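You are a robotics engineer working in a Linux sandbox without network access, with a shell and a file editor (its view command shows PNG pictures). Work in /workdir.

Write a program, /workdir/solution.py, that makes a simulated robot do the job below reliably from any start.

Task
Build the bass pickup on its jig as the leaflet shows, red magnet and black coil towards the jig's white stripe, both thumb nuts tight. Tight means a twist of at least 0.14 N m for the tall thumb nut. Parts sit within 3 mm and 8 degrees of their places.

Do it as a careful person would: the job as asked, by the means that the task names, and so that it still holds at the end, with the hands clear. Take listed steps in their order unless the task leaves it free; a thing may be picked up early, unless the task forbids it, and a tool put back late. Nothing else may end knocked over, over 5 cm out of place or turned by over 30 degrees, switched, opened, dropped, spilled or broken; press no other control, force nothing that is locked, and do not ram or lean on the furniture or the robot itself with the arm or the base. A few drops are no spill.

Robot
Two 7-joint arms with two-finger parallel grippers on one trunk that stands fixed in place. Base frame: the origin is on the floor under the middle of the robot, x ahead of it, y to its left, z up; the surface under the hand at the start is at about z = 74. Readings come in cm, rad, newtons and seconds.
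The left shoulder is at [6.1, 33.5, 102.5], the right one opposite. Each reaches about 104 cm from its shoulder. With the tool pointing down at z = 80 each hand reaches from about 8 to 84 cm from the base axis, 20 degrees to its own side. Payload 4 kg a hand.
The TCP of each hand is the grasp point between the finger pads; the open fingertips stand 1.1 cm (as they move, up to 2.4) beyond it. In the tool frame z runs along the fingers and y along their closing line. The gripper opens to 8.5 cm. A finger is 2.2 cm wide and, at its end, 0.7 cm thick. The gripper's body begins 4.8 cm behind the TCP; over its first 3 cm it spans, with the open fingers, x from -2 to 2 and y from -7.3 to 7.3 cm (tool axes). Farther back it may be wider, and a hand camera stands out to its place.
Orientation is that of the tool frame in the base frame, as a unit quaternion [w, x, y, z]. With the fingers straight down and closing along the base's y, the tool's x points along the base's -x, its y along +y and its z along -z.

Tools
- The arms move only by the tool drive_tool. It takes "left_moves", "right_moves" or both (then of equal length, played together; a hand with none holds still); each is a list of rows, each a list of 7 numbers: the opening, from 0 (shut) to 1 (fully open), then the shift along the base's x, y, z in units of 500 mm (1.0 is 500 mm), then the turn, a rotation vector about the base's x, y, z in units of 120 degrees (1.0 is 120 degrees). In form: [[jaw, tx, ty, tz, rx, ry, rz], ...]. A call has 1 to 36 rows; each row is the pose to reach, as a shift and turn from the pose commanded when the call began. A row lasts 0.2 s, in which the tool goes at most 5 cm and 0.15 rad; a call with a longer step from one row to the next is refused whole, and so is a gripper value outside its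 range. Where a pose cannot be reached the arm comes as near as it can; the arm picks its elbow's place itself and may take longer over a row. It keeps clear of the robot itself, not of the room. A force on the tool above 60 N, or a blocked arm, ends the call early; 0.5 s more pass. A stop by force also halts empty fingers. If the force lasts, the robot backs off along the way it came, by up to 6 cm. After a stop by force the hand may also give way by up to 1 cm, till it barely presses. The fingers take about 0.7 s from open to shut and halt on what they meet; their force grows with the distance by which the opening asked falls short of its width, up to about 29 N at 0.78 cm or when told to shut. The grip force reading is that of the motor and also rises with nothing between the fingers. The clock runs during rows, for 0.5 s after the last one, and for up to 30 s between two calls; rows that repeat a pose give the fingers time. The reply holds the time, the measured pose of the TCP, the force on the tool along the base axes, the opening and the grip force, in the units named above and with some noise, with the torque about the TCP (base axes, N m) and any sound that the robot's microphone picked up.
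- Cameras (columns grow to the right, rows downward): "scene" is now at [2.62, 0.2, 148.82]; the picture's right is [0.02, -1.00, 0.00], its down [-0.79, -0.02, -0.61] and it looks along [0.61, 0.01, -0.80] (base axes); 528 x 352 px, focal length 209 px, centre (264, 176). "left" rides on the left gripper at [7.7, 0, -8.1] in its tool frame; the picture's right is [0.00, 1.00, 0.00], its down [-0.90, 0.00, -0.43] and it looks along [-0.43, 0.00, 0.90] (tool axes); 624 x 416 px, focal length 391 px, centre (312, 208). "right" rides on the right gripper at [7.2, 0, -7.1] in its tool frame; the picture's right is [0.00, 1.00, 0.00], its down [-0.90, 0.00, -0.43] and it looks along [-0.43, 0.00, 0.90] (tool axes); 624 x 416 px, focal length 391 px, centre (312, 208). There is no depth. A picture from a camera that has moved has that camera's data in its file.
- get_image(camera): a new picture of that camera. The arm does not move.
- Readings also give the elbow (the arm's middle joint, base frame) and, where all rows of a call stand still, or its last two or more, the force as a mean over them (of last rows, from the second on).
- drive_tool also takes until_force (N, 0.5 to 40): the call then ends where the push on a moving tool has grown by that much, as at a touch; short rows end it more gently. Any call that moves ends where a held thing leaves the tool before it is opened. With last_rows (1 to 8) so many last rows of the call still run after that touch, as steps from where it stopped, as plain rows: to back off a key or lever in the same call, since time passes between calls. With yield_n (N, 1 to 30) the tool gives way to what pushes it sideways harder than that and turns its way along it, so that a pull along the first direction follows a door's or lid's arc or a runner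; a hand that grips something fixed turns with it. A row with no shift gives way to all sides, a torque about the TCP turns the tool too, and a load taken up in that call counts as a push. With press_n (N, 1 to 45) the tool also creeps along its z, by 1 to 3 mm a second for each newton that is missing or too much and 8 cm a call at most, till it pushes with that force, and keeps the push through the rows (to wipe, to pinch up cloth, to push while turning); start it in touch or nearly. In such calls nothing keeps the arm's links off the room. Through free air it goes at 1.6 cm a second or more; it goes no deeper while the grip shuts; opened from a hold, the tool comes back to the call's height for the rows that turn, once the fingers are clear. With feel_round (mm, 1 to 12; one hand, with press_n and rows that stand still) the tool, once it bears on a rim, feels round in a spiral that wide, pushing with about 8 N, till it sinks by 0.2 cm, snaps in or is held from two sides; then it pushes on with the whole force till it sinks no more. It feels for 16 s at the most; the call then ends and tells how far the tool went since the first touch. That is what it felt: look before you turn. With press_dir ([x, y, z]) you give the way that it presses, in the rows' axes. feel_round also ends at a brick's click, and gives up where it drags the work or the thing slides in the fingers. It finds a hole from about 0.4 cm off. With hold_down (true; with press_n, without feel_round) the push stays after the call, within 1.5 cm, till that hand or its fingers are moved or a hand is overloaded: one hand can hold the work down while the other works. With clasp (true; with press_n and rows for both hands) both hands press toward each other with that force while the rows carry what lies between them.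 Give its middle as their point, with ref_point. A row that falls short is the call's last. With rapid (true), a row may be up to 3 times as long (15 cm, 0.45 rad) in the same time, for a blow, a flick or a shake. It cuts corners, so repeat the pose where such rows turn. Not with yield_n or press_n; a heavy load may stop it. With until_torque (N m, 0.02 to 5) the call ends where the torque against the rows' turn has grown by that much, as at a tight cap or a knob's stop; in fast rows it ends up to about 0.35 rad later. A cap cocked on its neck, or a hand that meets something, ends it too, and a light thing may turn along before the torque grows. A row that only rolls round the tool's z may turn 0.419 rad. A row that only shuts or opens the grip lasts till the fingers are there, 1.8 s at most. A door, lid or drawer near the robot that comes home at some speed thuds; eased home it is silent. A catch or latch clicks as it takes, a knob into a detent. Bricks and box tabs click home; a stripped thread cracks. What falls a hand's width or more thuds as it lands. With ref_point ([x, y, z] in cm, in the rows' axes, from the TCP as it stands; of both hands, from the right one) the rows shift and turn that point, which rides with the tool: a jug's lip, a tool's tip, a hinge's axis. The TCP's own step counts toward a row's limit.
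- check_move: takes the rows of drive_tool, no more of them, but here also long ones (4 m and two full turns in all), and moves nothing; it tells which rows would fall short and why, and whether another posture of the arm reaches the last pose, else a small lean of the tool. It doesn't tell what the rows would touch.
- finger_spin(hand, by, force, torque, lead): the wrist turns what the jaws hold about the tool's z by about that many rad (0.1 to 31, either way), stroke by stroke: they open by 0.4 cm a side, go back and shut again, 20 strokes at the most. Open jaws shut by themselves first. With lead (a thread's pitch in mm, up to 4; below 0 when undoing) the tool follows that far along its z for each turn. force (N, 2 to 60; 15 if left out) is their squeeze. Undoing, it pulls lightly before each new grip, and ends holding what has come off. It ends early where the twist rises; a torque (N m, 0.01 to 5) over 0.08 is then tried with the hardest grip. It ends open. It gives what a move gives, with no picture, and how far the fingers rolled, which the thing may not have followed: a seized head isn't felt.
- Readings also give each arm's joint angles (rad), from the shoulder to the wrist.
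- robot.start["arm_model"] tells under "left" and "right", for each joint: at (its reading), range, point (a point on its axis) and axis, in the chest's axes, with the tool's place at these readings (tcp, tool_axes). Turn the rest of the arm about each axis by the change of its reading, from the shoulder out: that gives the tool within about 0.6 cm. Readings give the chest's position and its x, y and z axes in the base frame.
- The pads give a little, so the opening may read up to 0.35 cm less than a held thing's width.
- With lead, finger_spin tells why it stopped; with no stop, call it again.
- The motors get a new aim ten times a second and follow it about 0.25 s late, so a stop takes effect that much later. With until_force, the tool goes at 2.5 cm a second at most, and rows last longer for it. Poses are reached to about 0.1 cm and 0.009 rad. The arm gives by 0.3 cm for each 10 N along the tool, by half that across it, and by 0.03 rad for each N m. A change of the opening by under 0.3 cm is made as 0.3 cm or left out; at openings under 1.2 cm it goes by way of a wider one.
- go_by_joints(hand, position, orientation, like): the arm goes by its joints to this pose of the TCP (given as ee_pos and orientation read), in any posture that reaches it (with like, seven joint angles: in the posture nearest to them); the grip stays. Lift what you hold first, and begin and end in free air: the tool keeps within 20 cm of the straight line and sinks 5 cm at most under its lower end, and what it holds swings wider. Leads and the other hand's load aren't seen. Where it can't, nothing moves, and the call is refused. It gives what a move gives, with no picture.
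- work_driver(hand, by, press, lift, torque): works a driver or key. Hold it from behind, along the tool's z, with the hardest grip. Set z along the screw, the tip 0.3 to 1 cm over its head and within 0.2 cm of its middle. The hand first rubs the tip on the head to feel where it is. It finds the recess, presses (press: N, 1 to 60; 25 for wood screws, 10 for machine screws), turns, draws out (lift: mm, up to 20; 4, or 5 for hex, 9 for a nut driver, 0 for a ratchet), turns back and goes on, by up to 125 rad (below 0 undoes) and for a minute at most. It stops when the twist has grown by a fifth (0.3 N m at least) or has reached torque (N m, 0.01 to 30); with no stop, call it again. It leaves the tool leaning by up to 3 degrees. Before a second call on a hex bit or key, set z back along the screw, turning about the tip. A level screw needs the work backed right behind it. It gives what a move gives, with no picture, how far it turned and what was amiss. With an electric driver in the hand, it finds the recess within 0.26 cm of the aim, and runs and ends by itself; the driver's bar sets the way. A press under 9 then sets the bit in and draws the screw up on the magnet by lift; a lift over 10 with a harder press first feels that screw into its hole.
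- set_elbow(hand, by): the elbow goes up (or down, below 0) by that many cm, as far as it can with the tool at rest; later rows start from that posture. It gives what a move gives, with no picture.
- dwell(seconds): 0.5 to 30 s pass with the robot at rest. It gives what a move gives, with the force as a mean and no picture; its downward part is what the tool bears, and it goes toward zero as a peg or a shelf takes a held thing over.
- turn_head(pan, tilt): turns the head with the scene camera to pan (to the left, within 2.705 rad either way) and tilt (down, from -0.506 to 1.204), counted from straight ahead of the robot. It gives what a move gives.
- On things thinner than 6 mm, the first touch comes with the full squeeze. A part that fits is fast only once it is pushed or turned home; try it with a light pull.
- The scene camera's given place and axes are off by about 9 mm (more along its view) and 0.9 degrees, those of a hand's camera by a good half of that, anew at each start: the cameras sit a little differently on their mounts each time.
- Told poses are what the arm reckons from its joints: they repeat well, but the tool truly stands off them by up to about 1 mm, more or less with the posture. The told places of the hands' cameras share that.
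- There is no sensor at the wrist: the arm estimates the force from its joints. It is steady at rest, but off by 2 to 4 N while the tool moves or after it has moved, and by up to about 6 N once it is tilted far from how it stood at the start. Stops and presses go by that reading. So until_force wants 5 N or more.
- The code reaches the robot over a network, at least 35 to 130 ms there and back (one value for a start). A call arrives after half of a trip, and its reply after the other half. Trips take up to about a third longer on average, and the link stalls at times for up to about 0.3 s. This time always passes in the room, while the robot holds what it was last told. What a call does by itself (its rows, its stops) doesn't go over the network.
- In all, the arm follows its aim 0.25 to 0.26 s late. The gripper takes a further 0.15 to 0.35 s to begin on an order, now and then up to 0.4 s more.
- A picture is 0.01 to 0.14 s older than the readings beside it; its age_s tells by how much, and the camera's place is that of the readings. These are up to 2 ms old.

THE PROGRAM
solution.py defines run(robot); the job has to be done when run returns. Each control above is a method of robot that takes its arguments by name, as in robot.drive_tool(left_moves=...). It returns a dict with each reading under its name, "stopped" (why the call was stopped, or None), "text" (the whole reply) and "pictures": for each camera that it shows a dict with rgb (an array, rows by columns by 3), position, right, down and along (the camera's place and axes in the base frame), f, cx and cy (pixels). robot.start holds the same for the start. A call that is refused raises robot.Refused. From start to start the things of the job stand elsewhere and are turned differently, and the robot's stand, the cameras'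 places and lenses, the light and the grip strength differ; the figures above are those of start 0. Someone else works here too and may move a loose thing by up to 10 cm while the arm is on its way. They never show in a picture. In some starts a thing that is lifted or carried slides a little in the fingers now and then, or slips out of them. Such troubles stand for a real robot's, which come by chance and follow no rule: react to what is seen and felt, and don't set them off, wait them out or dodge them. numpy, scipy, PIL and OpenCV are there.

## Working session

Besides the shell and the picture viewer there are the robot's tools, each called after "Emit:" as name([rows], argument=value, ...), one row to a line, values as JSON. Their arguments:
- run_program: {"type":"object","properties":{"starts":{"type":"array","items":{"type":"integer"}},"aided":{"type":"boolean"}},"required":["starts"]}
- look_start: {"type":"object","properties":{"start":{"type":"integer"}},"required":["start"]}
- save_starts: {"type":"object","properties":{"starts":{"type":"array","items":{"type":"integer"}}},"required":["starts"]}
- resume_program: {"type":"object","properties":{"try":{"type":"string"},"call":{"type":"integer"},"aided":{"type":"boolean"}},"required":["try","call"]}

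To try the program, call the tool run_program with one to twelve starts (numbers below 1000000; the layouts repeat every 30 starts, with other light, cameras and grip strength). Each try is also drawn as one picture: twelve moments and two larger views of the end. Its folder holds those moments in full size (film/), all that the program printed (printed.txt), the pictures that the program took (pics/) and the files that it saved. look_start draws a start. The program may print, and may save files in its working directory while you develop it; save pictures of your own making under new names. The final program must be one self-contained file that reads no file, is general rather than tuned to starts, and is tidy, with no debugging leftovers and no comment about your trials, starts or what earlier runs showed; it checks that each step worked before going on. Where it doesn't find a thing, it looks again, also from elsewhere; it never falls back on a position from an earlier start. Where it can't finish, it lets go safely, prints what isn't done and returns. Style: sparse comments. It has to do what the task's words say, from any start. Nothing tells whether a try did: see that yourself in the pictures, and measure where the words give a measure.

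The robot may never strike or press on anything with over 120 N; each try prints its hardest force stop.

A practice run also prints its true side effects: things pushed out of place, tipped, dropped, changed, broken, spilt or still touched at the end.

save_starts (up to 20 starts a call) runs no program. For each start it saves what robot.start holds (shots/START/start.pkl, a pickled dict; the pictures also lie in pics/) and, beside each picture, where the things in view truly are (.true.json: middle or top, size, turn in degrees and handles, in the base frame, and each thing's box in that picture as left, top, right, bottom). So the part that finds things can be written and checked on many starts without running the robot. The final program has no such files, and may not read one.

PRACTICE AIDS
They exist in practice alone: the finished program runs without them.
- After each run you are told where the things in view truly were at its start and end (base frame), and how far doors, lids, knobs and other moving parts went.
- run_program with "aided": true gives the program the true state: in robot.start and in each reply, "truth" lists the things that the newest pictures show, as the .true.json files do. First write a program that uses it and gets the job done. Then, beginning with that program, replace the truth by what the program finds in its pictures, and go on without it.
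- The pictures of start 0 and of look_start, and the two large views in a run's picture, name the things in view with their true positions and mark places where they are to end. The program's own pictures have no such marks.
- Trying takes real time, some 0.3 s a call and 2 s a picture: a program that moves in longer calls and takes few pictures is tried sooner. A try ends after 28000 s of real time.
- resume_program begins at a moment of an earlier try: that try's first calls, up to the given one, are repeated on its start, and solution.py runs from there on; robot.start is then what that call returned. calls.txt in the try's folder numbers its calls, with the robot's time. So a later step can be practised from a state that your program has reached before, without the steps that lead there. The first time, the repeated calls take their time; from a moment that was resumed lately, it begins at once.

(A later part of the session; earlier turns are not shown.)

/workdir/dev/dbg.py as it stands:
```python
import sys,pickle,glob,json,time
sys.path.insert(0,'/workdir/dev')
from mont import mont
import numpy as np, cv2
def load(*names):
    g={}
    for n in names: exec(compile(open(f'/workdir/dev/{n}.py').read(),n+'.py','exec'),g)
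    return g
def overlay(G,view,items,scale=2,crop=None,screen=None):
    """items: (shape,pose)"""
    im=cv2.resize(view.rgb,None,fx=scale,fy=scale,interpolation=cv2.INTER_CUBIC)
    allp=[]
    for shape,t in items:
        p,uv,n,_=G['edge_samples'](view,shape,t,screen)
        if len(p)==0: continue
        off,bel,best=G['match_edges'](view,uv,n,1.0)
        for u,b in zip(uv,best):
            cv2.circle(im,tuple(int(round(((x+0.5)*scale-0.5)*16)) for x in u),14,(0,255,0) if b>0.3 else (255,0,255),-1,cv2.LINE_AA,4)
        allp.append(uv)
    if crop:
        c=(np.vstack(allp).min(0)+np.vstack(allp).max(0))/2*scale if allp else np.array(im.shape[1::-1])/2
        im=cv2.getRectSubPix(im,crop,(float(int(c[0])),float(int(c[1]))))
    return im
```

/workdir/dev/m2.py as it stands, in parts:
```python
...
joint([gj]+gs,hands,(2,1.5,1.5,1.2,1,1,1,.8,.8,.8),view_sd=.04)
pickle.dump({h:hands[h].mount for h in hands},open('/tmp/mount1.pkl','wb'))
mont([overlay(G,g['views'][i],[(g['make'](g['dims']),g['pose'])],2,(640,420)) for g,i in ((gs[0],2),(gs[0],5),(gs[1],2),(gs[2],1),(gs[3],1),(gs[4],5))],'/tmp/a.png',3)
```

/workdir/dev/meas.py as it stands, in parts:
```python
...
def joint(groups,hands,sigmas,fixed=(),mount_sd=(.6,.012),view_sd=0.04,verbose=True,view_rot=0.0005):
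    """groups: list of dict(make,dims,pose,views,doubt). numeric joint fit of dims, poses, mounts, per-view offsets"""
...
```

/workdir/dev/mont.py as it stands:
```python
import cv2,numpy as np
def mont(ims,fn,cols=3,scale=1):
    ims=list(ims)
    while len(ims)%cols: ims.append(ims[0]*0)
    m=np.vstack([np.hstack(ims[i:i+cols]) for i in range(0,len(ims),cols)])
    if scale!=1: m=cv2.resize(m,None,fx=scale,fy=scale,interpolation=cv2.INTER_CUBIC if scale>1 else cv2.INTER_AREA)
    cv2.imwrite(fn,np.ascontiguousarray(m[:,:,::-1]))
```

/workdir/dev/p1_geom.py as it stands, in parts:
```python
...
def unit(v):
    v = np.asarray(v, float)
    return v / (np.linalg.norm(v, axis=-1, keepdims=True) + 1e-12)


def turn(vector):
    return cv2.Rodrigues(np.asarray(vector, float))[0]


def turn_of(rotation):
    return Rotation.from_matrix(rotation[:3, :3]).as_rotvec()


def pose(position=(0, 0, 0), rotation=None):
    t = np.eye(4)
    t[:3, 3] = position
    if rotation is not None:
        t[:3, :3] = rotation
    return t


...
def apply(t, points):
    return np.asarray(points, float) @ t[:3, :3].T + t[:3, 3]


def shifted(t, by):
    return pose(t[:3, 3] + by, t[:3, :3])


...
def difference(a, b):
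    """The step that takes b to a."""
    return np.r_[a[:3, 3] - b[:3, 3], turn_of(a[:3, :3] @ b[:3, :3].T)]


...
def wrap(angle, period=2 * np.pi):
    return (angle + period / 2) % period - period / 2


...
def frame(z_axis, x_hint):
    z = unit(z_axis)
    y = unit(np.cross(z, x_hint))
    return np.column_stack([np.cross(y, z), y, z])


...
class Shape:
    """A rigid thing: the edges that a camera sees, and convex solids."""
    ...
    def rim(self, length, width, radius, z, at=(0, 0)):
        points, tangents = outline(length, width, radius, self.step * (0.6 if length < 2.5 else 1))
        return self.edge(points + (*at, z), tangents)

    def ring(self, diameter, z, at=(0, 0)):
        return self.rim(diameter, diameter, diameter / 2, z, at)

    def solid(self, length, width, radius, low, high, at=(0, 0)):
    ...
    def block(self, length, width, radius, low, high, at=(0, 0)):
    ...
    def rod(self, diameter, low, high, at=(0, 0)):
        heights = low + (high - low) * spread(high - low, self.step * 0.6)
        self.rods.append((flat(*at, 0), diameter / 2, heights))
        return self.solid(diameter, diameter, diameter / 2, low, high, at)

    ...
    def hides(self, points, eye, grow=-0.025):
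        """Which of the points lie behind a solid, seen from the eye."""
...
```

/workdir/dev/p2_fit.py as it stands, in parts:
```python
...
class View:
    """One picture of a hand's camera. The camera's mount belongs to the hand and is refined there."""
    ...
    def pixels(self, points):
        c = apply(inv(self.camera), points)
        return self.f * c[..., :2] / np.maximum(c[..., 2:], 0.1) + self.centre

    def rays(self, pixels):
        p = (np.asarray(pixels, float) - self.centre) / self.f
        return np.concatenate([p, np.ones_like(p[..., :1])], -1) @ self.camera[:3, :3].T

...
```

View /tmp/a.png

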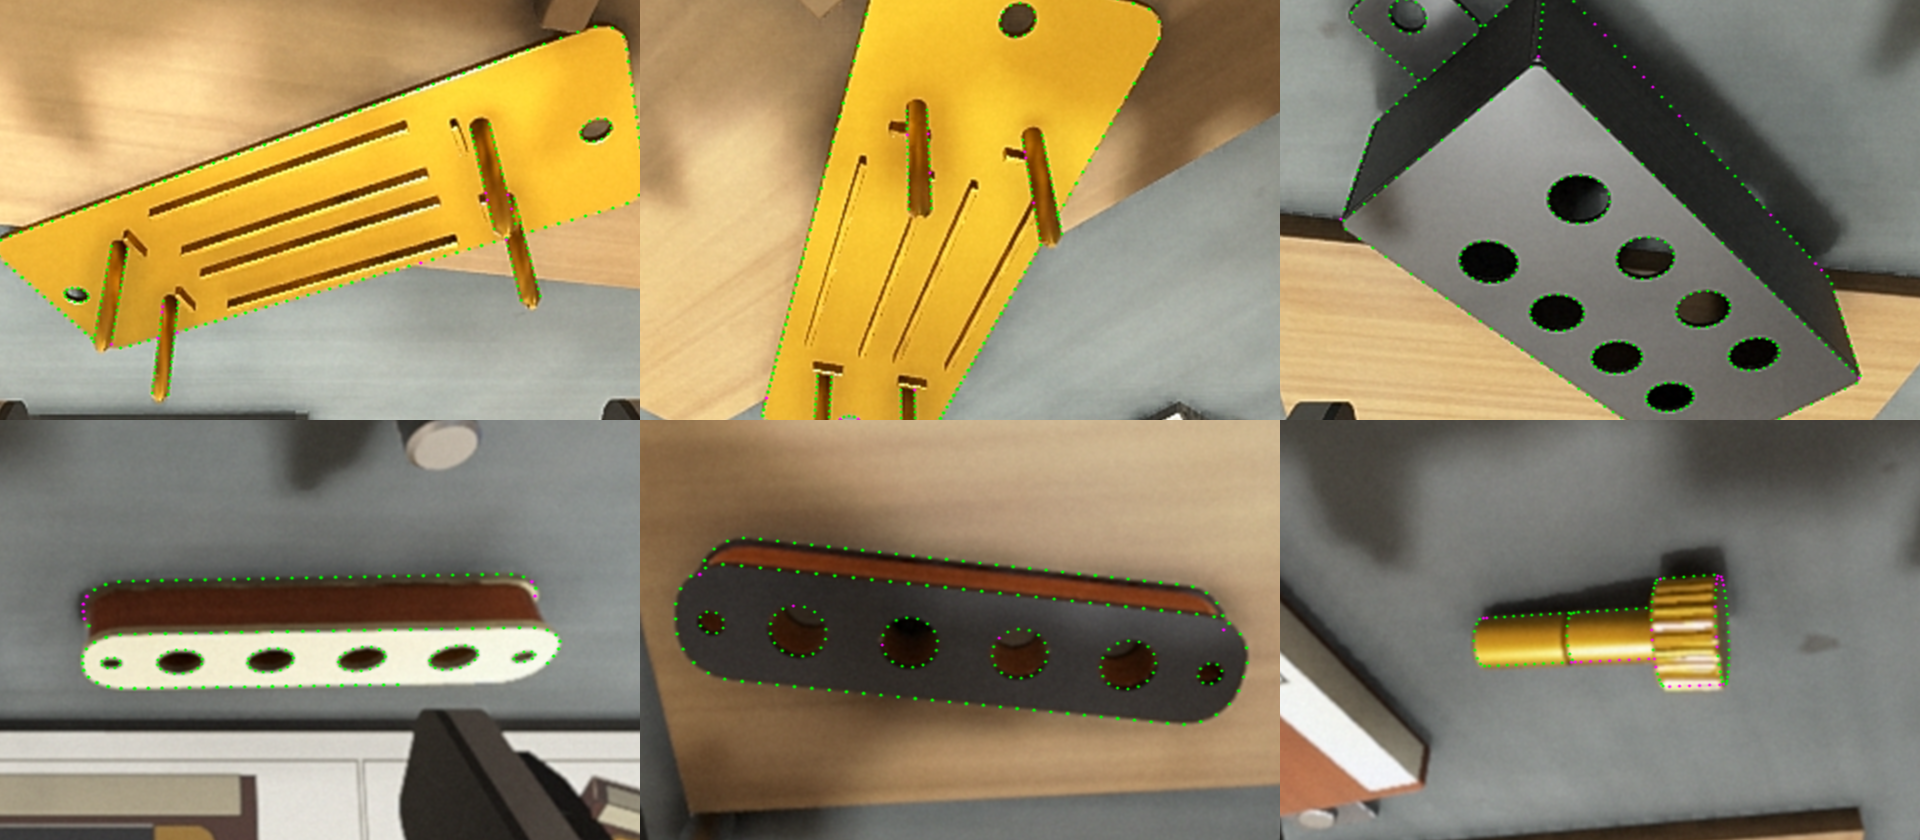

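```bash
cd /workdir
cat > dev/p3_models.py <<'E'


# ---------------------------------------------------------------- the things

TABLE = 74.0
JIG_HEIGHT, PLATE_THICKNESS, BOARD = 1.2, 0.15, 0.8
STUD, POST, ROW, PITCH = 6.4, 4.3, 1.15, 1.9
STUD_HEIGHT, POST_HEIGHT = 1.87, 3.2
FULL_GAP = 8.5


def make_jig():
    """Origin in the middle of the top, the stripe on the side of -y."""
    s = Shape().solid(17, 8, 0, -JIG_HEIGHT, 0).rim(16.9, 7.98, 0, -0.01)
    for y, z in ((-2.72, 0.02), (-4.01, 0.02), (-4.01, -0.86)):
        s.line((-8.05, y, z), (8.05, y, z))
    for k in (-1, 1):
        s.line((k * 8.05, -4.01, 0.02), (k * 8.05, -2.72, 0.02))
        s.rod(0.5, 0, STUD_HEIGHT - 0.3, (k * STUD, 0)).ring(0.31, STUD_HEIGHT, (k * STUD, 0))
        s.solid(2.4, 2.32, 0, -JIG_HEIGHT, -0.8, (k * 9.45, 0)).rim(2.4, 2.32, 0, -0.8, (k * 9.45, 0))
        s.ring(0.87, -0.5, (k * 9.7, 0))
    return s


def make_plate():
    s = Shape().solid(14.4, 5, 0.6, 0, PLATE_THICKNESS).rim(14.4, 5, 0.6, PLATE_THICKNESS)
    for k in (-1, 1):
        s.ring(0.6, PLATE_THICKNESS, (k * STUD, 0))
        for row in (-ROW, ROW):
            s.rod(0.38, PLATE_THICKNESS, POST_HEIGHT - 0.2, (k * POST, row))
    return s


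def make_coil():
    s = Shape().solid(9.8, 2.15, 0.95, 0, 1.4).rim(9.8, 2.15, 0.95, 1.4).rim(9.8, 2.15, 0.95, 0.04)
    for k in (-1, 1):
        s.ring(0.42, 1.4, (k * POST, 0))
    for k in range(4):
        s.ring(0.96, 1.4, ((k - 1.5) * PITCH, 0))
    return s


def make_cover():
    s = Shape().block(10.58, 5, 0, 0, 3.28)
    for k in (-1, 1):
        s.solid(2.1, 1.8, 0.25, 0, 0.18, (k * 6.1, 0)).rim(2.1, 1.8, 0.25, 0.18, (k * 6.1, 0))
        s.ring(0.68, 0.18, (k * STUD, 0))
        for j in range(4):
            s.ring(1.1, 3.28, ((j - 1.5) * PITCH, k * ROW))
    return s


def make_pole():
    return Shape().rod(0.94, -1.12, 1.12).solid(0.8, 0.8, 0.4, -1.2, 1.2).ring(0.85, 1.2).ring(0.85, -1.2)


def make_nut():
    """Origin at the mouth of the shaft."""
    s = Shape().rod(0.92, 0, 3.48).rod(1.96, 3.48, 4.58)
    return s.ring(1.9, 4.58).ring(1.9, 3.48).ring(0.9, 0).ring(0.9, 1.82)


def make_magnet():
    return Shape().block(7.4, 1.08, 0, -0.5, 0.5)


def tip(gap):
    """How far the fingertips stand beyond the TCP."""
    return 2.43 - 0.095 * (gap / 2 - 0.5) ** 2


def fingers(gap):
    s, end = Shape(), tip(gap)
    for k in (-1, 1):
        s.solid(2.2, 0.75, 0, end - 3.8, end, (0, k * (gap / 2 + 0.375)))
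        s.solid(1.6, 1.2, 0, end - 3.8, end - 1.9, (0, k * (gap / 2 + 0.6)))
        s.solid(2.8, 3.2, 0, end - 7, end - 3.6, (0, k * (gap / 2 + 1.6)))
    return s
E
cat > dev/p4_hand.py <<'E'


# ---------------------------------------------------------------- arms

class Trouble(Exception):
    """A step did not work out."""


LENS = np.array([7.7, 0, -8.05])
HOME_TURN = np.diag([-1.0, 1.0, -1.0])


def upright(position, yaw, lean=0.0):
    """A tool pose with the fingers down and the camera looking along yaw; lean tips the fingers that way."""
    return pose(position, turn(yaw * Z) @ turn(-lean * Y) @ HOME_TURN)


def between(a, b, shift=3.5, angle=0.13, way=None):
    """Poses from a (left out) to b. way is the turn about the vertical that is to be part of it."""
    if way is None:
        way = 0.0
    rest = turn_of(b[:3, :3] @ (turn(way * Z) @ a[:3, :3]).T)
    line = b[:3, 3] - a[:3, 3]
    count = int(max(1, np.ceil(np.linalg.norm(line) / shift), np.ceil((abs(way) + np.linalg.norm(rest)) / angle)))
    own = (turn(way * Z) @ a[:3, :3]).T @ rest
    return [pose(a[:3, 3] + s * line, turn(s * way * Z) @ a[:3, :3] @ turn(s * own))
            for s in np.arange(1, count + 1) / count]


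class Arm:
    """The kinematics of one arm."""

    def __init__(self, model, chest):
        self.rest = np.array(model["at"])
        self.limits = np.array(model["range"])
        self.points = apply(chest, model["point"])
        self.axes = unit(np.array(model["axis"]) @ chest[:3, :3].T)
        tool = Rotation.from_matrix(np.array(model["tool_axes"]).T).as_matrix()
        self.tool = chest @ pose(model["tcp"], tool)

    def forward(self, q):
        """The tool's pose, its Jacobian and a point on each joint."""
        r, p = np.eye(3), np.zeros(3)
        points, axes = np.empty((7, 3)), np.empty((7, 3))
        for i in range(7):
            points[i], axes[i] = r @ self.points[i] + p, r @ self.axes[i]
            r = r @ turn(self.axes[i] * (q[i] - self.rest[i]))
            p = points[i] - r @ self.points[i]
        t = pose(p, r) @ self.tool
        return t, np.vstack([np.cross(axes, t[:3, 3] - points).T / 30, axes.T]), points

    def reach(self, target, q, free=slice(None), rounds=25):
        q = np.array(q, float)
        for _ in range(rounds):
            t, jacobian, _ = self.forward(q)
            error = np.r_[(target[:3, 3] - t[:3, 3]) / 30, cv2.Rodrigues(target[:3, :3] @ t[:3, :3].T)[0].ravel()]
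            if np.abs(error).max() < 2e-3:
                return q
            j = jacobian[:, free]
            step = j.T @ np.linalg.solve(j @ j.T + 1e-3 * np.eye(6), error)
            q[free] += step * min(1, 0.7 / np.abs(step).max())
        return None

    def margin(self, q):
        """How far the joints are from their stops and from a stretched elbow or wrist."""
        return min((q - self.limits[:, 0]).min(), (self.limits[:, 1] - q).min(), abs(q[5]) - 0.1, q[3] - 0.15)

    def posture(self, target):
        """Joint angles for a tool pose with the elbow high, and their cost; None if out of reach."""
        q = self.rest.copy()
        q[[1, 2, 3, 4, 5]] = 0.7, 0, 1.4, 0, 1.0
        arm, aim = self.forward(q)[0][:3, 3] - self.points[0], target[:3, 3] - self.points[0]
        q[0] += self.axes[0, 2] * wrap(np.arctan2(aim[1], aim[0]) - np.arctan2(arm[1], arm[0]))
        t, jacobian, _ = self.forward(q)
        own = t[:3, :3].T @ target[:3, :3]
        q[6] += np.sign(jacobian[3:, 6] @ t[:3, 2]) * np.arctan2(own[1, 0] - own[0, 1], own[0, 0] + own[1, 1])
        best = None
        for swivel in (0, 0.5, -0.5, 1.0, -1.0):
            if best is not None and best[1] <= 0.5 * swivel ** 2:
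                break
            q[2] = swivel
            found = self.reach(target, q, [0, 1, 3, 4, 5, 6])
            if found is None:
                if swivel == 0 and np.linalg.norm(aim) > 70:
                    break
                continue
            if swivel == 0:
                q = found.copy()
            if found[5] < 0:
                found[[4, 5, 6]] = found[4] + np.pi, -found[5], found[6] + np.pi
            found = wrap(found)
            margin = self.margin(found)
            cost = 0.5 * swivel ** 2 + 12 * max(0, 0.45 - margin) ** 2
            if margin > 0.1 and found[1] > -0.3 and abs(found[4]) < 2.3 and (best is None or cost < best[1]):
                best = found, cost
        return best

    def follow(self, q, path):
        """The joint angles along a path, as far as it can be followed."""
        postures = []
        for t in path:
            q = self.reach(t, q, rounds=8)
            if q is None or self.margin(q) < 0.02:
                break
            postures.append(q)
        return postures


class Hand:
    def __init__(self, robot, side):
        self.robot, self.side = robot, side
        start = robot.start
        self.arm = Arm(start["arm_model"][side], pose(start["chest position"], np.array(start["chest axes"]).T))
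        self.reading = {}
        self.note(start)
        self.told_turn = self.tool[:3, :3].T @ self.camera_turn(start["pictures"][side])
        self.nominal = pose(LENS, self.told_turn)
        self.mount = self.nominal.copy()
        self.jaw = 1.0

    @staticmethod
    def camera_turn(picture):
        return Rotation.from_matrix(np.column_stack([picture[k] for k in ("right", "down", "along")])).as_matrix()

    def note(self, reply):
        self.reading.update({k[len(self.side) + 1:]: v for k, v in reply.items() if k.startswith(self.side + "_")})
        w, x, y, z = self.reading["orientation"]
        self.tool = pose(self.reading["ee_pos"], Rotation.from_quat([x, y, z, w]).as_matrix())
        self.joints, self.gap = np.array(self.reading["joint angles"]), self.reading["finger_gap"]
        self.stopped, self.text = reply.get("stopped"), reply.get("text", "")
        return reply

    def drive(self, path, gap=None, rest=0, **options):
        """Follows the poses and stays at the last for some rows. False if the move was cut short."""
        if gap is not None:
            self.jaw = float(np.clip(gap / FULL_GAP, 0, 1))
        origin, path = self.tool, list(path) + [path[-1]] * rest
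        while path:
            steps = []
            while path and len(steps) < 36 and np.linalg.norm(difference(path[0], origin)[3:]) < 2.9:
                last = path.pop(0)
                steps.append(difference(last, origin))
            rows = [[self.jaw, *(s[:3] / 50).tolist(), *(s[3:] / np.radians(120)).tolist()] for s in steps]
            self.note(self.robot.drive_tool(**{self.side + "_moves": rows}, **options))
            if self.stopped:
                return False
            origin = last
        return True

    def move(self, target, gap=None, rest=2, shift=3.5, **options):
        return self.drive(between(self.tool, target, shift), gap, rest, **options)

    def grip(self, gap):
        self.drive([self.tool], gap)

    def near(self, target, shift=0.4, angle=0.04):
        error = difference(target, self.tool)
        return np.linalg.norm(error[:3]) < shift and np.linalg.norm(error[3:]) < angle

    def swing(self, target, joints):
        x, y, z, w = Rotation.from_matrix(target[:3, :3]).as_quat().tolist()
        self.note(self.robot.go_by_joints(hand=self.side, position=target[:3, 3].tolist(), orientation=[w, x, y, z],
                                          like=joints.tolist()))

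    def look(self):
        picture = self.robot.get_image(camera=self.side)["pictures"][self.side]
        tool = pose(self.tool[:3, 3], self.camera_turn(picture) @ self.told_turn.T)
        return View(self, picture, tool, self.gap)

    def aimed(self, point, distance, yaw, slant):
        """The tool pose from which the camera sees a point in mid-picture, looking along yaw and slant off plumb."""
        lean = slant - np.arccos(self.nominal[2, 2])
        camera = upright((0, 0, 0), yaw, lean) @ self.nominal
        return upright(point - distance * camera[:3, 2] - camera[:3, 3], yaw, lean)
E
cat dev/p1_geom.py dev/p2_fit.py dev/p3_models.py dev/p4_hand.py > solution.py; cat >> solution.py <<'E'
import pickle,time
def run(robot):
    L,R=Hand(robot,'left'),Hand(robot,'right')
    out=[]
    def go(h,t):
        q=h.arm.posture(t); t0=time.time()
        h.swing(t,q[0]); print(h.side,q[0].round(2),q[1],h.joints,difference(t,h.tool).round(3),h.stopped,h.text.split('\n')[0],round(time.time()-t0,2))
        h.move(t); print('   ',h.joints,difference(t,h.tool).round(3))
    def snap(h,o):
        v=h.look(); out.append(dict(side=h.side,rgb=v.rgb,tool=v.tool,gap=v.gap,other=o.tool,ogap=o.gap,told=h.told_turn))
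    go(L,upright((45,25,92),np.pi/2)); print(L.text)
    go(R,upright((45,-20,95),np.pi/2,0.9))
    r=robot.check_move(right_moves=[[1,0,0,0,0,0,1.0],[1,0.9,0,0,0,0,1.0]]); print(r)
    for yaw in (np.pi/2,np.pi):
        go(L,upright((45,12,88),yaw))
        go(R,R.aimed(np.array([45,12,95]),28,np.pi/2,1.45))
        for g in (1.6,6):
            L.grip(g); snap(R,L)
    for g in (1.0,2.7,5): L.grip(g); snap(L,R)
    pickle.dump(out,open('hand.pkl','wb'))
E
```

```text
(no output)
```

Emit:
run_program(starts=[1])

```text
start 1: the program ran to its end; ended at 36 s after 27 calls; force stops 0; side effects: none; picture: runs/008_start1/film.png
truly, at the start (base frame, cm): brass base plate middle [67.1, 9.8, 76.4], turned 114.0 degrees; red bar magnet middle [63.6, 22.2, 74.5], turned -25.0 degrees; black coil middle [70.1, -38.0, 75.5], turned 84.0 degrees; pole piece middle [48.8, -22.0, 75.2], turned 113.0 degrees; pole piece middle [45.1, -17.5, 75.2], turned -12.0 degrees; pole piece middle [55.8, -51.0, 75.2], turned -52.0 degrees; pole piece middle [75.4, -43.5, 75.2], turned -112.0 degrees; blue bar magnet middle [68.8, -2.7, 74.5], turned -2.0 degrees; cream coil middle [69.1, -18.1, 74.7], turned 90.0 degrees; pole piece middle [38.6, -0.3, 75.2], turned 113.0 degrees; pole piece middle [65.1, -13.4, 75.2], turned 121.0 degrees; pole piece middle [62.5, -31.3, 76.0], turned -87.0 degrees; pole piece middle [73.5, -21.2, 75.2], turned 165.0 degrees; pickup cover middle [42.6, 13.4, 76.2], turned -140.0 degrees; tall thumb nut middle [39.2, -14.0, 74.8], turned -59.0 degrees; tall thumb nut middle [47.2, -5.9, 74.8], turned 73.0 degrees
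truly, at the end (base frame, cm): brass base plate middle [67.1, 9.8, 76.4], turned 114.0 degrees; red bar magnet middle [63.6, 22.2, 74.5], turned -25.0 degrees; black coil middle [70.1, -38.0, 75.5], turned 84.0 degrees; blue bar magnet middle [68.8, -2.7, 74.5], turned -2.0 degrees; pole piece middle [38.6, -0.3, 75.2], turned 113.0 degrees; pickup cover middle [42.6, 13.4, 76.2], turned -140.0 degrees; tall thumb nut middle [39.2, -14.0, 74.8], turned -59.0 degrees; tall thumb nut middle [47.2, -5.9, 74.8], turned 73.0 degrees; cover board middle [56.6, 11.4, 74.7], turned -99.0 degrees; burnt valve middle [56.6, 30.5, 79.1], turned -90.0 degrees; valve holding block middle [56.6, 30.5, 75.0], turned -90.0 degrees; new valve middle [55.4, 44.7, 83.6], turned -90.0 degrees; valve cage middle [55.4, 51.2, 84.7], turned -90.0 degrees; red cage nut middle [55.4, 51.2, 91.0], turned -90.0 degrees; valve amplifier tone knob middle [50.3, 51.5, 77.2], turned to 0.0 degrees (shut 0.0, open 300.0); valve amplifier middle [59.8, 51.0, 82.7], turned -90.0 degrees
truly, parts that move: valve amplifier tone knob turns from 0 (shut) to 300 (open) degrees: 0 at the start, 0 to 0 on the way, 0 at the end
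[0.1, -2.3, 0.3]
left_mean force: [0.12, -2.34, 0.22]
left_torque: [0.27, -0.05, 0.03]
left_finger_gap: 8.53
left_gripper_force: 0.0
left_joint angles: [0.164, 0.361, -0.049, 1.857, 0.023, 0.925, 1.349]
left_elbow: [20.7, 31.09, 141.8]
right_ee_pos: [56.12, -40.94, 98.76]
right_orientation: [0.001, 0.0, 1.0, 0.001]
right_force: [0.1, -0.3, 0.0]
right_mean force: [-0.12, -0.27, -0.04]
right_torque: [-0.19, 0.12, 0.03]
right_finger_gap: 8.53
right_gripper_force: 0.1
right_joint angles: [0.454, 0.721, 1.173, 1.388, -0.661, 1.456, -2.449]
right_elbow: [31.8, -21.4, 133.69]
left joints allow a turn about the tool's z of: [2.967, -5.585]
chest position: [0.01, -0.01, 102.48]
chest axes: [[1.0, 0.0, 0.0], [0.0, 1.0, 0.0], [0.0, 0.0, 1.0]]
head pan, tilt: [-0.038, 1.025]
right [-0.28  0.52  0.    1.95 -0.93  1.21 -0.69] 0.0 [-0.283  0.525  0.     1.944 -0.929  1.213 -0.695] [ 0.01   0.04   0.01   0.002 -0.003 -0.001] None time: 10.9 2.73
    [-0.283  0.522 -0.002  1.951 -0.934  1.206 -0.684] [ 0.01  -0.07   0.01   0.001  0.005 -0.001]
{'stopped': None, 'text': 'right hand would fall short: row 1, 2 (row 1: joint 6 at its end (1 is at the shoulder); short by 0.1 cm and 0.576 rad; no clear posture reaches the last pose from here)', 'right hand would fall short': 'row 1, 2 (row 1: joint 6 at its end (1 is at the shoulder); short by 0.1 cm and 0.576 rad; no clear posture reaches the last pose from here)', 'pictures': {}}
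left [ 0.49  0.5   0.    1.77 -0.    0.87  1.08] 0.0 [ 0.471  0.506 -0.03   1.768  0.021  0.867  1.059] [-0.01   0.01  -0.01  -0.003  0.    -0.   ] None time: 13.7 0.8
    [ 0.468  0.506 -0.031  1.77   0.019  0.867  1.061] [-0.02 -0.03  0.01  0.    0.   -0.  ]
right [ 0.05  0.44  0.    1.97 -1.2   1.13 -0.83] 0.0 [ 0.044  0.442 -0.007  1.967 -1.197  1.127 -0.831] [-0.05   0.007 -0.017  0.002  0.004 -0.001] None time: 16.5 0.71
    [ 0.044  0.443 -0.007  1.965 -1.196  1.131 -0.838] [ 0.06   0.007 -0.017  0.    -0.004 -0.001]
left [ 0.49  0.5   0.    1.77 -0.    0.87 -0.49] 0.0 [ 0.494  0.504  0.005  1.77  -0.003  0.869 -0.483] [-0.02   0.    -0.01  -0.    -0.002  0.004] None time: 25.9 2.24
    [ 0.496  0.504  0.007  1.77  -0.005  0.869 -0.489] [-0.01   0.    -0.02  -0.    -0.002 -0.004]
right [ 0.05  0.44  0.    1.97 -1.2   1.13 -0.83] 0.0 [ 0.044  0.443 -0.007  1.965 -1.196  1.131 -0.838] [ 0.06   0.007 -0.027  0.    -0.004 -0.001] None time: 27.8 0.32
    [ 0.042  0.442 -0.007  1.967 -1.199  1.127 -0.827] [-0.04   0.027 -0.007 -0.     0.004 -0.001]
```

```bash
cd /workdir/dev; cat > /tmp/t.py <<'E'
import sys; sys.path.insert(0,'/workdir/dev')
from dbg import *
G=load('p1_geom','p2_fit','p3_models','p4_hand'); globals().update({k:v for k,v in G.items() if not k.startswith('__')})
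o=pickle.load(open('/workdir/runs/008_start1/hand.pkl','rb')); M=pickle.load(open('/tmp/mount1.pkl','rb'))
class H: pass
ims=[]
for k,r in enumerate(o):
    h=H(); h.mount=M[r['side']]
    v=View(h,dict(rgb=r['rgb'],f=390.9,cx=312,cy=208),r['tool'],r['gap'])
    if k<4:
        # rectify to the plane through the other tool's axis
        ax=0 if k<2 else 1
        if k>=2: ax=1
        ax=1 if abs(r['other'][1,1])<0.5 else 0
        a,z=np.meshgrid(np.arange(-12,12,1/20),np.arange(-22,4,1/20))
        P=np.zeros(a.shape+(3,)); P[...,ax]=a; P[...,2]=z
        uv=v.pixels(apply(r['other'],P)).astype(np.float32)
        im=cv2.remap(v.rgb,uv,None,cv2.INTER_LINEAR); im=(255*(im/255)**0.6).astype(np.uint8)
        for x in range(-12,12,2): cv2.line(im,((x+12)*20,0),((x+12)*20,519),(0,200,0) if x else (255,0,0),1); cv2.putText(im,str(x),((x+12)*20+2,12),0,.4,(255,0,0))
        for x in range(-22,4,2): cv2.line(im,(0,(x+22)*20),(479,(x+22)*20),(0,200,0) if x else (255,0,0),1); cv2.putText(im,str(x),(0,(x+22)*20-2),0,.4,(255,0,0))
        ims.append(im)
    else:
        im=(255*(v.rgb/255)**0.6).astype(np.uint8)
        u,w=np.meshgrid(np.arange(0,624),np.arange(416)); P=v.camera[:3,3]+30*v.rays(np.stack([u,w],-1)).reshape(-1,3)
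        m=v.fingers.hides(apply(inv(v.tool),P),h.mount[:3,3],0).reshape(416,624).astype(np.uint8)
        cv2.drawContours(im,cv2.findContours(m,cv2.RETR_LIST,cv2.CHAIN_APPROX_NONE)[0],-1,(0,255,0),1)
        ims.append(im[180:])
top=np.hstack(ims[:4]); bot=np.hstack(ims[4:]); bot=np.pad(bot,((0,0),(0,top.shape[1]-bot.shape[1]),(0,0)))
mont([np.vstack([top,bot])],'/tmp/a.png',1)
E
python3 /tmp/t.py && echo ok
```

```text
ok
```

View /tmp/a.png

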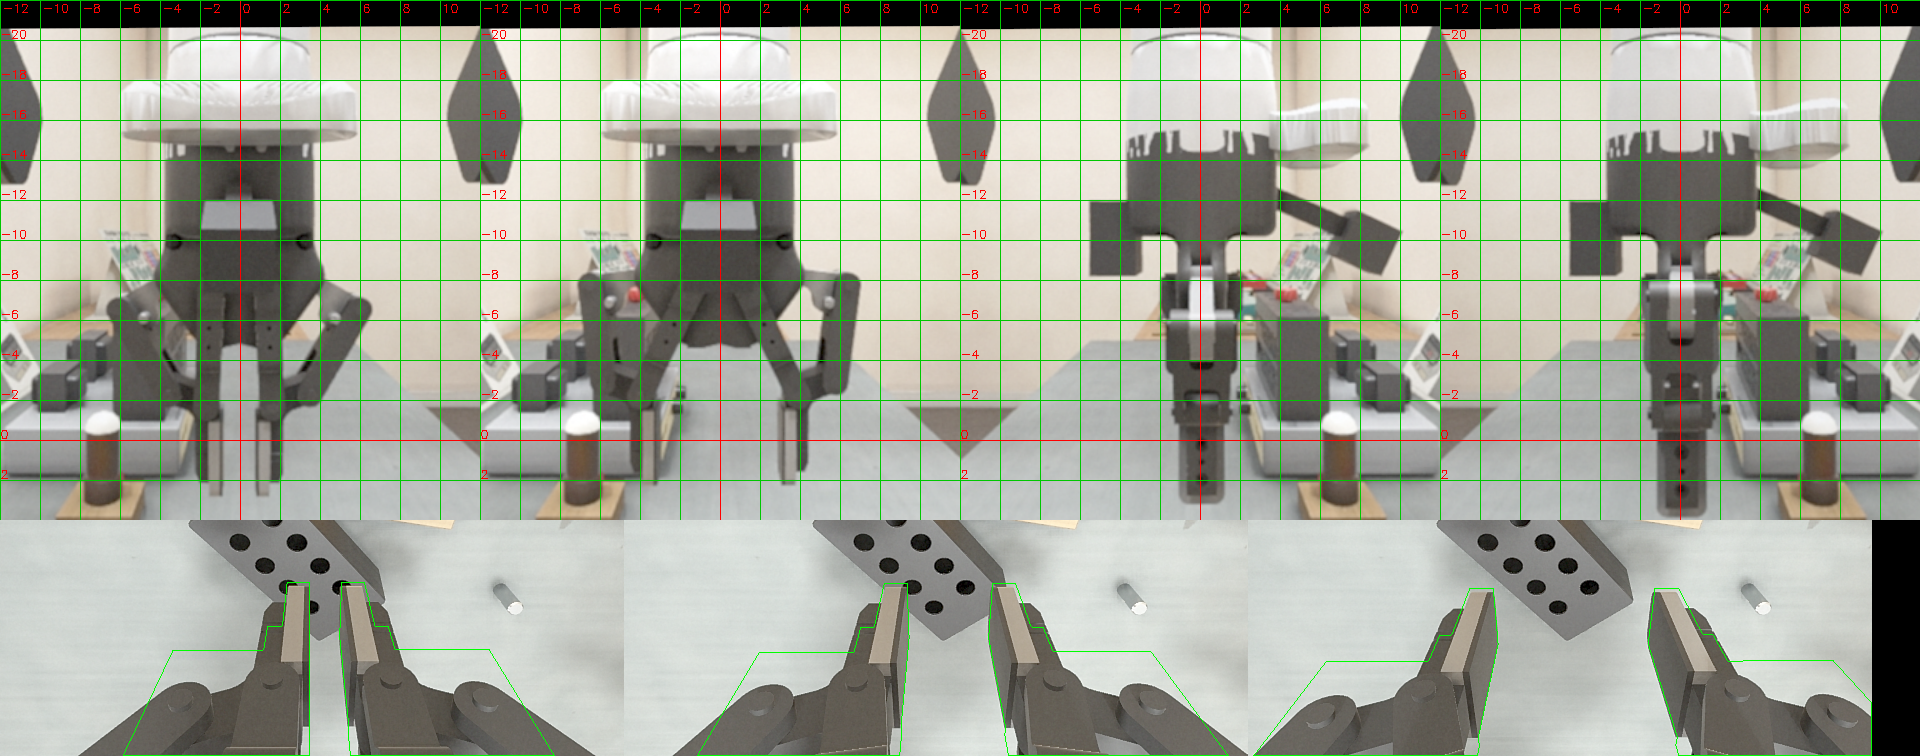

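```bash
cd /workdir; python3 - <<'E'
s=open('dev/p3_models.py').read()
s=s[:s.index('def fingers(gap):')]+'''def finger_boxes(gap):
    """Length, width, low, high and middle of the boxes that make up the fingers, in the tool's frame."""
    end, boxes = tip(gap), []
    for k in (-1, 1):
        boxes += [(2.2, 0.7, end - 3.8, end, (0, k * (gap / 2 + 0.35))),
                  (1.6, 0.6, end - 3.8, end - 0.6, (0, k * (gap / 2 + 1.0))),
                  (3.0, 1.5, end - 7, end - 3.5, (0, k * (gap / 2 + 0.7))),
                  (3.2, 2.2, end - 7, end - 4.1, (0, k * (gap / 2 + 2.3)))]
    return boxes


BODY_BOXES = [(4, 14.6, -8.5, -4.8, (0, 0)), (7.8, 8.4, -10.5, -8.2, (0, 0)), (7.8, 7.8, -21, -10.2, (0, 0)),
              (9.4, 9.4, -34, -21, (0, 0)), (2.4, 4.2, -12, -8.2, (-4.4, 0)), (6.8, 4.6, -12.5, -7.6, (7.0, 0)),
              (5, 10, -17.2, -13.5, (6, 0))]


def boxes_shape(boxes):
    s = Shape()
    for length, width, low, high, at in boxes:
        s.solid(length, width, 0, low, high, at)
    return s


def fingers(gap):
    return boxes_shape(finger_boxes(gap))


def boxes_skin(boxes, step):
    """Points on the faces of boxes."""
    skin = []
    for length, width, low, high, at in boxes:
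        size = np.array([length, width, high - low])
        axes = [np.linspace(-0.5, 0.5, int(np.ceil(s / step)) + 1) for s in size]
        grid = np.stack(np.meshgrid(*axes), -1).reshape(-1, 3)
        skin.append(grid[np.abs(grid).max(1) > 0.499] * size + (*at, (low + high) / 2))
    return np.vstack(skin)
'''
open('dev/p3_models.py','w').write(s)
s=open('dev/p4_hand.py').read()
s=s.replace('''    def look(self):''','''    def route(self, target, height):
        """A path up, across at the height and down; None if the joints cannot follow one."""
        up, over = (shifted(t, max(0, height - t[2, 3]) * Z) for t in (self.tool, target))
        quaternion = Rotation.from_matrix(target[:3, :3] @ self.tool[:3, :3].T).as_quat()
        way = wrap(2 * np.arctan2(quaternion[2], quaternion[3]))
        rise = between(self.tool, up) if up[2, 3] > self.tool[2, 3] + 0.1 else []
        sink = between(over, target, 2.5) if over[2, 3] > target[2, 3] + 0.1 else []
        for angle in (way, way - np.sign(way) * 2 * np.pi):
            path = rise + between(up, over, way=angle) + sink
            postures = self.arm.follow(self.joints, path)
            if len(postures) == len(path):
                return path, postures[-1]
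        return None

    def travel(self, target, height=0.0, gap=None):
        """Takes the tool to a pose in free air, crossing over at the height or above it."""
        goal = self.arm.posture(target)
        if goal is None:
            raise Trouble(f"the {self.side} arm cannot reach {target[:3, 3].round()}")
        route = self.route(target, height)
        if route is not None and np.abs(route[1] - goal[0]).max() < 0.9:
            self.drive(route[0], gap, rest=2)
            if self.stopped and self.lost():
                return
            if self.near(target):
                return
        level = max(height, self.tool[2, 3], target[2, 3])
        for extra in (6, 3, 0):
            over = shifted(target, (level + extra - target[2, 3]) * Z)
            posture = self.arm.posture(over)
            if posture is not None:
                break
        else:
            over, posture = target, goal
        self.move(shifted(self.tool, (over[2, 3] - self.tool[2, 3]) * Z), gap, rest=0)
        try:
            self.swing(over, posture[0])
        except self.robot.Refused as refusal:
            raise Trouble(f"the {self.side} arm found no way: {refusal}") from None
        self.move(target, shift=2.5)
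        if not self.near(target, 0.6, 0.06) and not self.lost():
            raise Trouble(f"the {self.side} arm fell short of {target[:3, 3].round()}")

    def lost(self):
        return self.jaw == 0 and self.gap < 0.4

    def park(self):
        self.travel(upright((30, 38 * self.sign, 100), np.pi), 94, FULL_GAP)

    def look(self):''')
s=s.replace("        self.robot, self.side = robot, side\n","        self.robot, self.side = robot, side\n        self.sign = 1 if side == \"left\" else -1\n")
open('dev/p4_hand.py','w').write(s)
E
cat dev/p1_geom.py dev/p2_fit.py dev/p3_models.py dev/p4_hand.py > solution.py; cat >> solution.py <<'E'
import pickle,time
def run(robot):
    L,R=Hand(robot,'left'),Hand(robot,'right')
    out=[]; truth={}
    orig=robot.get_image
    def gi(**k):
        r=orig(**k)
        for t in r['truth']: truth[t['name'],tuple(t['centre'])]=t
        return r
    robot.get_image=gi
    def snap(h,name):
        v=h.look(); out.append(dict(name=name,side=h.side,png=cv2.imencode('.png',v.rgb)[1],tool=v.tool,gap=v.gap,told=h.told_turn))
    def go(h,t,height=0):
        try: h.travel(t,height)
        except Trouble as e: print(e)
    R.park()
    jig=None
    for h,ys in ((L,(22,0)),(R,(-44,-22))):
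        for y,xs in zip(ys,((46,61,76),(76,61,46))):
            for x in xs:
                go(h,h.aimed(np.array([x,y,TABLE]),34,np.pi,0.0)); snap(h,'survey')
        if jig is None:
            jig=np.array([t['centre'] for t in truth.values() if t['name']=='burnt valve'][0])*(1,1,0)+(0,-41.5,75.2)
        for yaw,slant,d in ((np.pi,0.05,22),(np.pi,0.85,22),(np.pi/2,0.45,22),(1.5*np.pi,0.45,22)):
            go(h,h.aimed(jig,d,yaw,slant)); snap(h,'cal')
        h.park()
    pickle.dump(dict(views=out,truth=list(truth.values()),jig=jig),open('survey.pkl','wb'))
E
```

```text
(no output)
```

Emit:
run_program(starts=[0,9], aided=true)

```text
start 0: the program ran to its end; ended at 78 s after 47 calls; force stops 0; side effects: none; picture: runs/009_start0/film.png
truly, at the start (base frame, cm): brass base plate middle [57.1, -4.6, 75.6], turned -105.0 degrees; red bar magnet middle [75.2, 29.4, 75.0], turned 55.0 degrees; black coil middle [72.4, -10.3, 74.7], turned 93.0 degrees; pole piece middle [47.1, -3.6, 75.2], turned -67.0 degrees; pole piece middle [79.2, -37.4, 76.0], turned 158.0 degrees; pole piece middle [71.4, -30.9, 76.0], turned 158.0 degrees; blue bar magnet middle [70.8, 9.8, 75.3], turned -179.0 degrees; cream coil middle [77.1, 0.7, 74.7], turned -141.0 degrees; pole piece middle [66.1, -18.9, 75.2], turned -178.0 degrees; pole piece middle [53.8, 6.6, 75.2], turned -171.0 degrees; pole piece middle [70.1, -38.2, 76.0], turned 79.0 degrees; pickup cover middle [60.3, 23.7, 76.4], turned 141.0 degrees; tall thumb nut middle [87.5, -27.4, 74.8], turned 44.0 degrees; tall thumb nut middle [49.5, -39.1, 74.8], turned -100.0 degrees; cover board middle [68.6, 18.2, 74.7], turned -95.0 degrees; burnt valve middle [66.6, 35.5, 79.1],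 turned -90.0 degrees
truly, at the end (base frame, cm): brass base plate middle [57.1, -4.6, 75.6], turned -105.0 degrees; red bar magnet middle [75.2, 29.4, 75.0], turned 55.0 degrees; black coil middle [72.4, -10.3, 74.7], turned 93.0 degrees; pole piece middle [70.4, -22.7, 76.0], turned 166.0 degrees; cream coil middle [77.1, 0.7, 74.7], turned -141.0 degrees; pole piece middle [66.1, -18.9, 75.2], turned -178.0 degrees; pole piece middle [79.5, -12.8, 75.2], turned 12.0 degrees; pickup cover middle [60.3, 23.7, 76.4], turned 141.0 degrees; tall thumb nut middle [49.5, -39.1, 74.8], turned -100.0 degrees; red cage nut middle [65.4, 56.2, 91.0], turned -90.0 degrees; burnt valve middle [66.6, 35.5, 79.1], turned -90.0 degrees; valve cage middle [65.4, 56.2, 84.7], turned -90.0 degrees; valve holding block middle [66.6, 35.5, 75.0], turned -90.0 degrees; folded blue t-shirt middle [14.4, -73.4, 77.1], turned -179.0 degrees
the left arm cannot reach [73. -6. 85.]
the left arm cannot reach [67. -8. 87.]
the right arm cannot reach [73. -6. 85.]

start 9: the program ran to its end; ended at 79 s after 47 calls; force stops 0; side effects: none; picture: runs/009_start9/film.png
truly, at the start (base frame, cm): brass base plate middle [71.4, 12.0, 76.7], turned -145.0 degrees; red bar magnet middle [49.5, -4.8, 74.5], turned -9.0 degrees; black coil middle [46.6, -14.0, 74.7], turned 16.0 degrees; pole piece middle [68.8, -34.4, 76.0], turned -82.0 degrees; pole piece middle [53.7, 1.0, 75.2], turned -169.0 degrees; pole piece middle [62.2, -17.8, 74.8], turned 28.0 degrees; pole piece middle [71.5, -35.8, 76.0], turned 87.0 degrees; blue bar magnet middle [45.4, 20.1, 74.5], turned 69.0 degrees; cream coil middle [73.6, -12.5, 74.7], turned 30.0 degrees; pole piece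 middle [42.0, -27.9, 75.2], turned 41.0 degrees; pole piece middle [65.3, -24.7, 76.0], turned 146.0 degrees; pole piece middle [73.9, -42.4, 75.2], turned -177.0 degrees; pole piece middle [58.4, -39.1, 75.2], turned 179.0 degrees; pickup cover middle [47.8, 10.7, 76.2], turned -168.0 degrees; tall thumb nut middle [69.2, -23.9, 75.6], turned -71.0 degrees; tall thumb nut middle [48.4, -44.7, 74.8], turned -45.0 degrees
truly, at the end (base frame, cm): brass base plate middle [71.4, 12.0, 76.7], turned -145.0 degrees; red bar magnet middle [49.5, -4.8, 74.5], turned -9.0 degrees; black coil middle [46.6, -14.0, 74.7], turned 16.0 degrees; pole piece middle [53.7, 1.0, 75.2], turned -169.0 degrees; pole piece middle [62.2, -17.8, 74.8], turned 28.0 degrees; blue bar magnet middle [45.4, 20.1, 74.5], turned 69.0 degrees; cream coil middle [73.6, -12.5, 74.7], turned 30.0 degrees; pickup cover middle [47.8, 10.7, 76.2], turned -168.0 degrees; tall thumb nut middle [69.2, -23.9, 75.6], turned -71.0 degrees; tall thumb nut middle [48.4, -44.7, 74.8], turned -45.0 degrees; new valve middle [60.4, 49.7, 83.6], turned -90.0 degrees; red cage nut middle [60.4, 56.2, 91.0], turned -90.0 degrees; burnt valve middle [61.6, 35.5, 79.1], turned -90.0 degrees; valve cage middle [60.4, 56.2, 84.7], turned -90.0 degrees; valve amplifier tone knob middle [55.3, 56.5, 77.2], turned to 0.0 degrees (shut 0.0, open 300.0); valve holding block middle [61.6, 35.5, 75.0], turned -90.0 degrees
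truly, parts that move: valve amplifier tone knob turns from 0 (shut) to 300 (open) degrees: 0 at the start, 0 to 0 on the way, 0 at the end
the left arm cannot reach [68. -6. 85.]
the right arm cannot reach [68. -6. 85.]
```

```bash
cd /workdir; ls -d runs/*; tail -3 runs/*start9/calls.txt; ls -la --time-style=full-iso runs/*start9/ runs/009*/
```

```text
runs/002_start1
runs/004_start1
runs/005_start1
runs/006_start1
runs/007_start1
runs/008_start1
runs/009_start0
runs/009_start9
45 74.4 s drive_tool
46 74.6 s get_image
47 79.0 s drive_tool
runs/009_start0/:
total 8392
drwxr-xr-x  4 agent agent    4096 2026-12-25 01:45:01.982412376 +0000 .
drwxr-xr-x 10 agent agent    4096 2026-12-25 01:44:03.614414998 +0000 ..
-rw-r--r--  1 agent agent     960 1970-01-01 00:00:00.000000000 +0000 calls.txt
drwxr-xr-x  2 agent agent    4096 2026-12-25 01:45:01.970412377 +0000 film
-rw-r--r--  1 agent agent 1488129 1970-01-01 00:00:00.000000000 +0000 film.png
drwxr-xr-x  2 agent agent    4096 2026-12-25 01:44:52.933205357 +0000 pics
-rw-r--r--  1 agent agent     121 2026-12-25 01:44:45.870413100 +0000 printed.txt
-rw-r--r--  1 agent agent   28506 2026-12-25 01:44:01.650842119 +0000 solution.py
-rw-r--r--  1 agent agent 7045777 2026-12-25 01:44:55.026932744 +0000 survey.pkl

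runs/009_start9/:
total 8696
drwxr-xr-x  4 agent agent    4096 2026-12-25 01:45:03.626412302 +0000 .
drwxr-xr-x 10 agent agent    4096 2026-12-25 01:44:03.614414998 +0000 ..
-rw-r--r--  1 agent agent     958 1970-01-01 00:00:00.000000000 +0000 calls.txt
drwxr-xr-x  2 agent agent    4096 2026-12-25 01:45:03.618412303 +0000 film
-rw-r--r--  1 agent agent 1561030 1970-01-01 00:00:00.000000000 +0000 film.png
drwxr-xr-x  2 agent agent    4096 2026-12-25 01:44:55.849345691 +0000 pics
-rw-r--r--  1 agent agent      81 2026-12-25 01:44:48.658412975 +0000 printed.txt
-rw-r--r--  1 agent agent   28506 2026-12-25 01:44:03.619128017 +0000 solution.py
-rw-r--r--  1 agent agent 7283268 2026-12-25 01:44:58.122412550 +0000 survey.pkl

runs/009_start9/:
total 8696
drwxr-xr-x  4 agent agent    4096 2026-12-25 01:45:03.626412302 +0000 .
drwxr-xr-x 10 agent agent    4096 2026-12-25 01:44:03.614414998 +0000 ..
-rw-r--r--  1 agent agent     958 1970-01-01 00:00:00.000000000 +0000 calls.txt
drwxr-xr-x  2 agent agent    4096 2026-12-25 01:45:03.618412303 +0000 film
-rw-r--r--  1 agent agent 1561030 1970-01-01 00:00:00.000000000 +0000 film.png
drwxr-xr-x  2 agent agent    4096 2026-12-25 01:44:55.849345691 +0000 pics
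-rw-r--r--  1 agent agent      81 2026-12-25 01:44:48.658412975 +0000 printed.txt
-rw-r--r--  1 agent agent   28506 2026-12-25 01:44:03.619128017 +0000 solution.py
-rw-r--r--  1 agent agent 7283268 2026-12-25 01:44:58.122412550 +0000 survey.pkl
```

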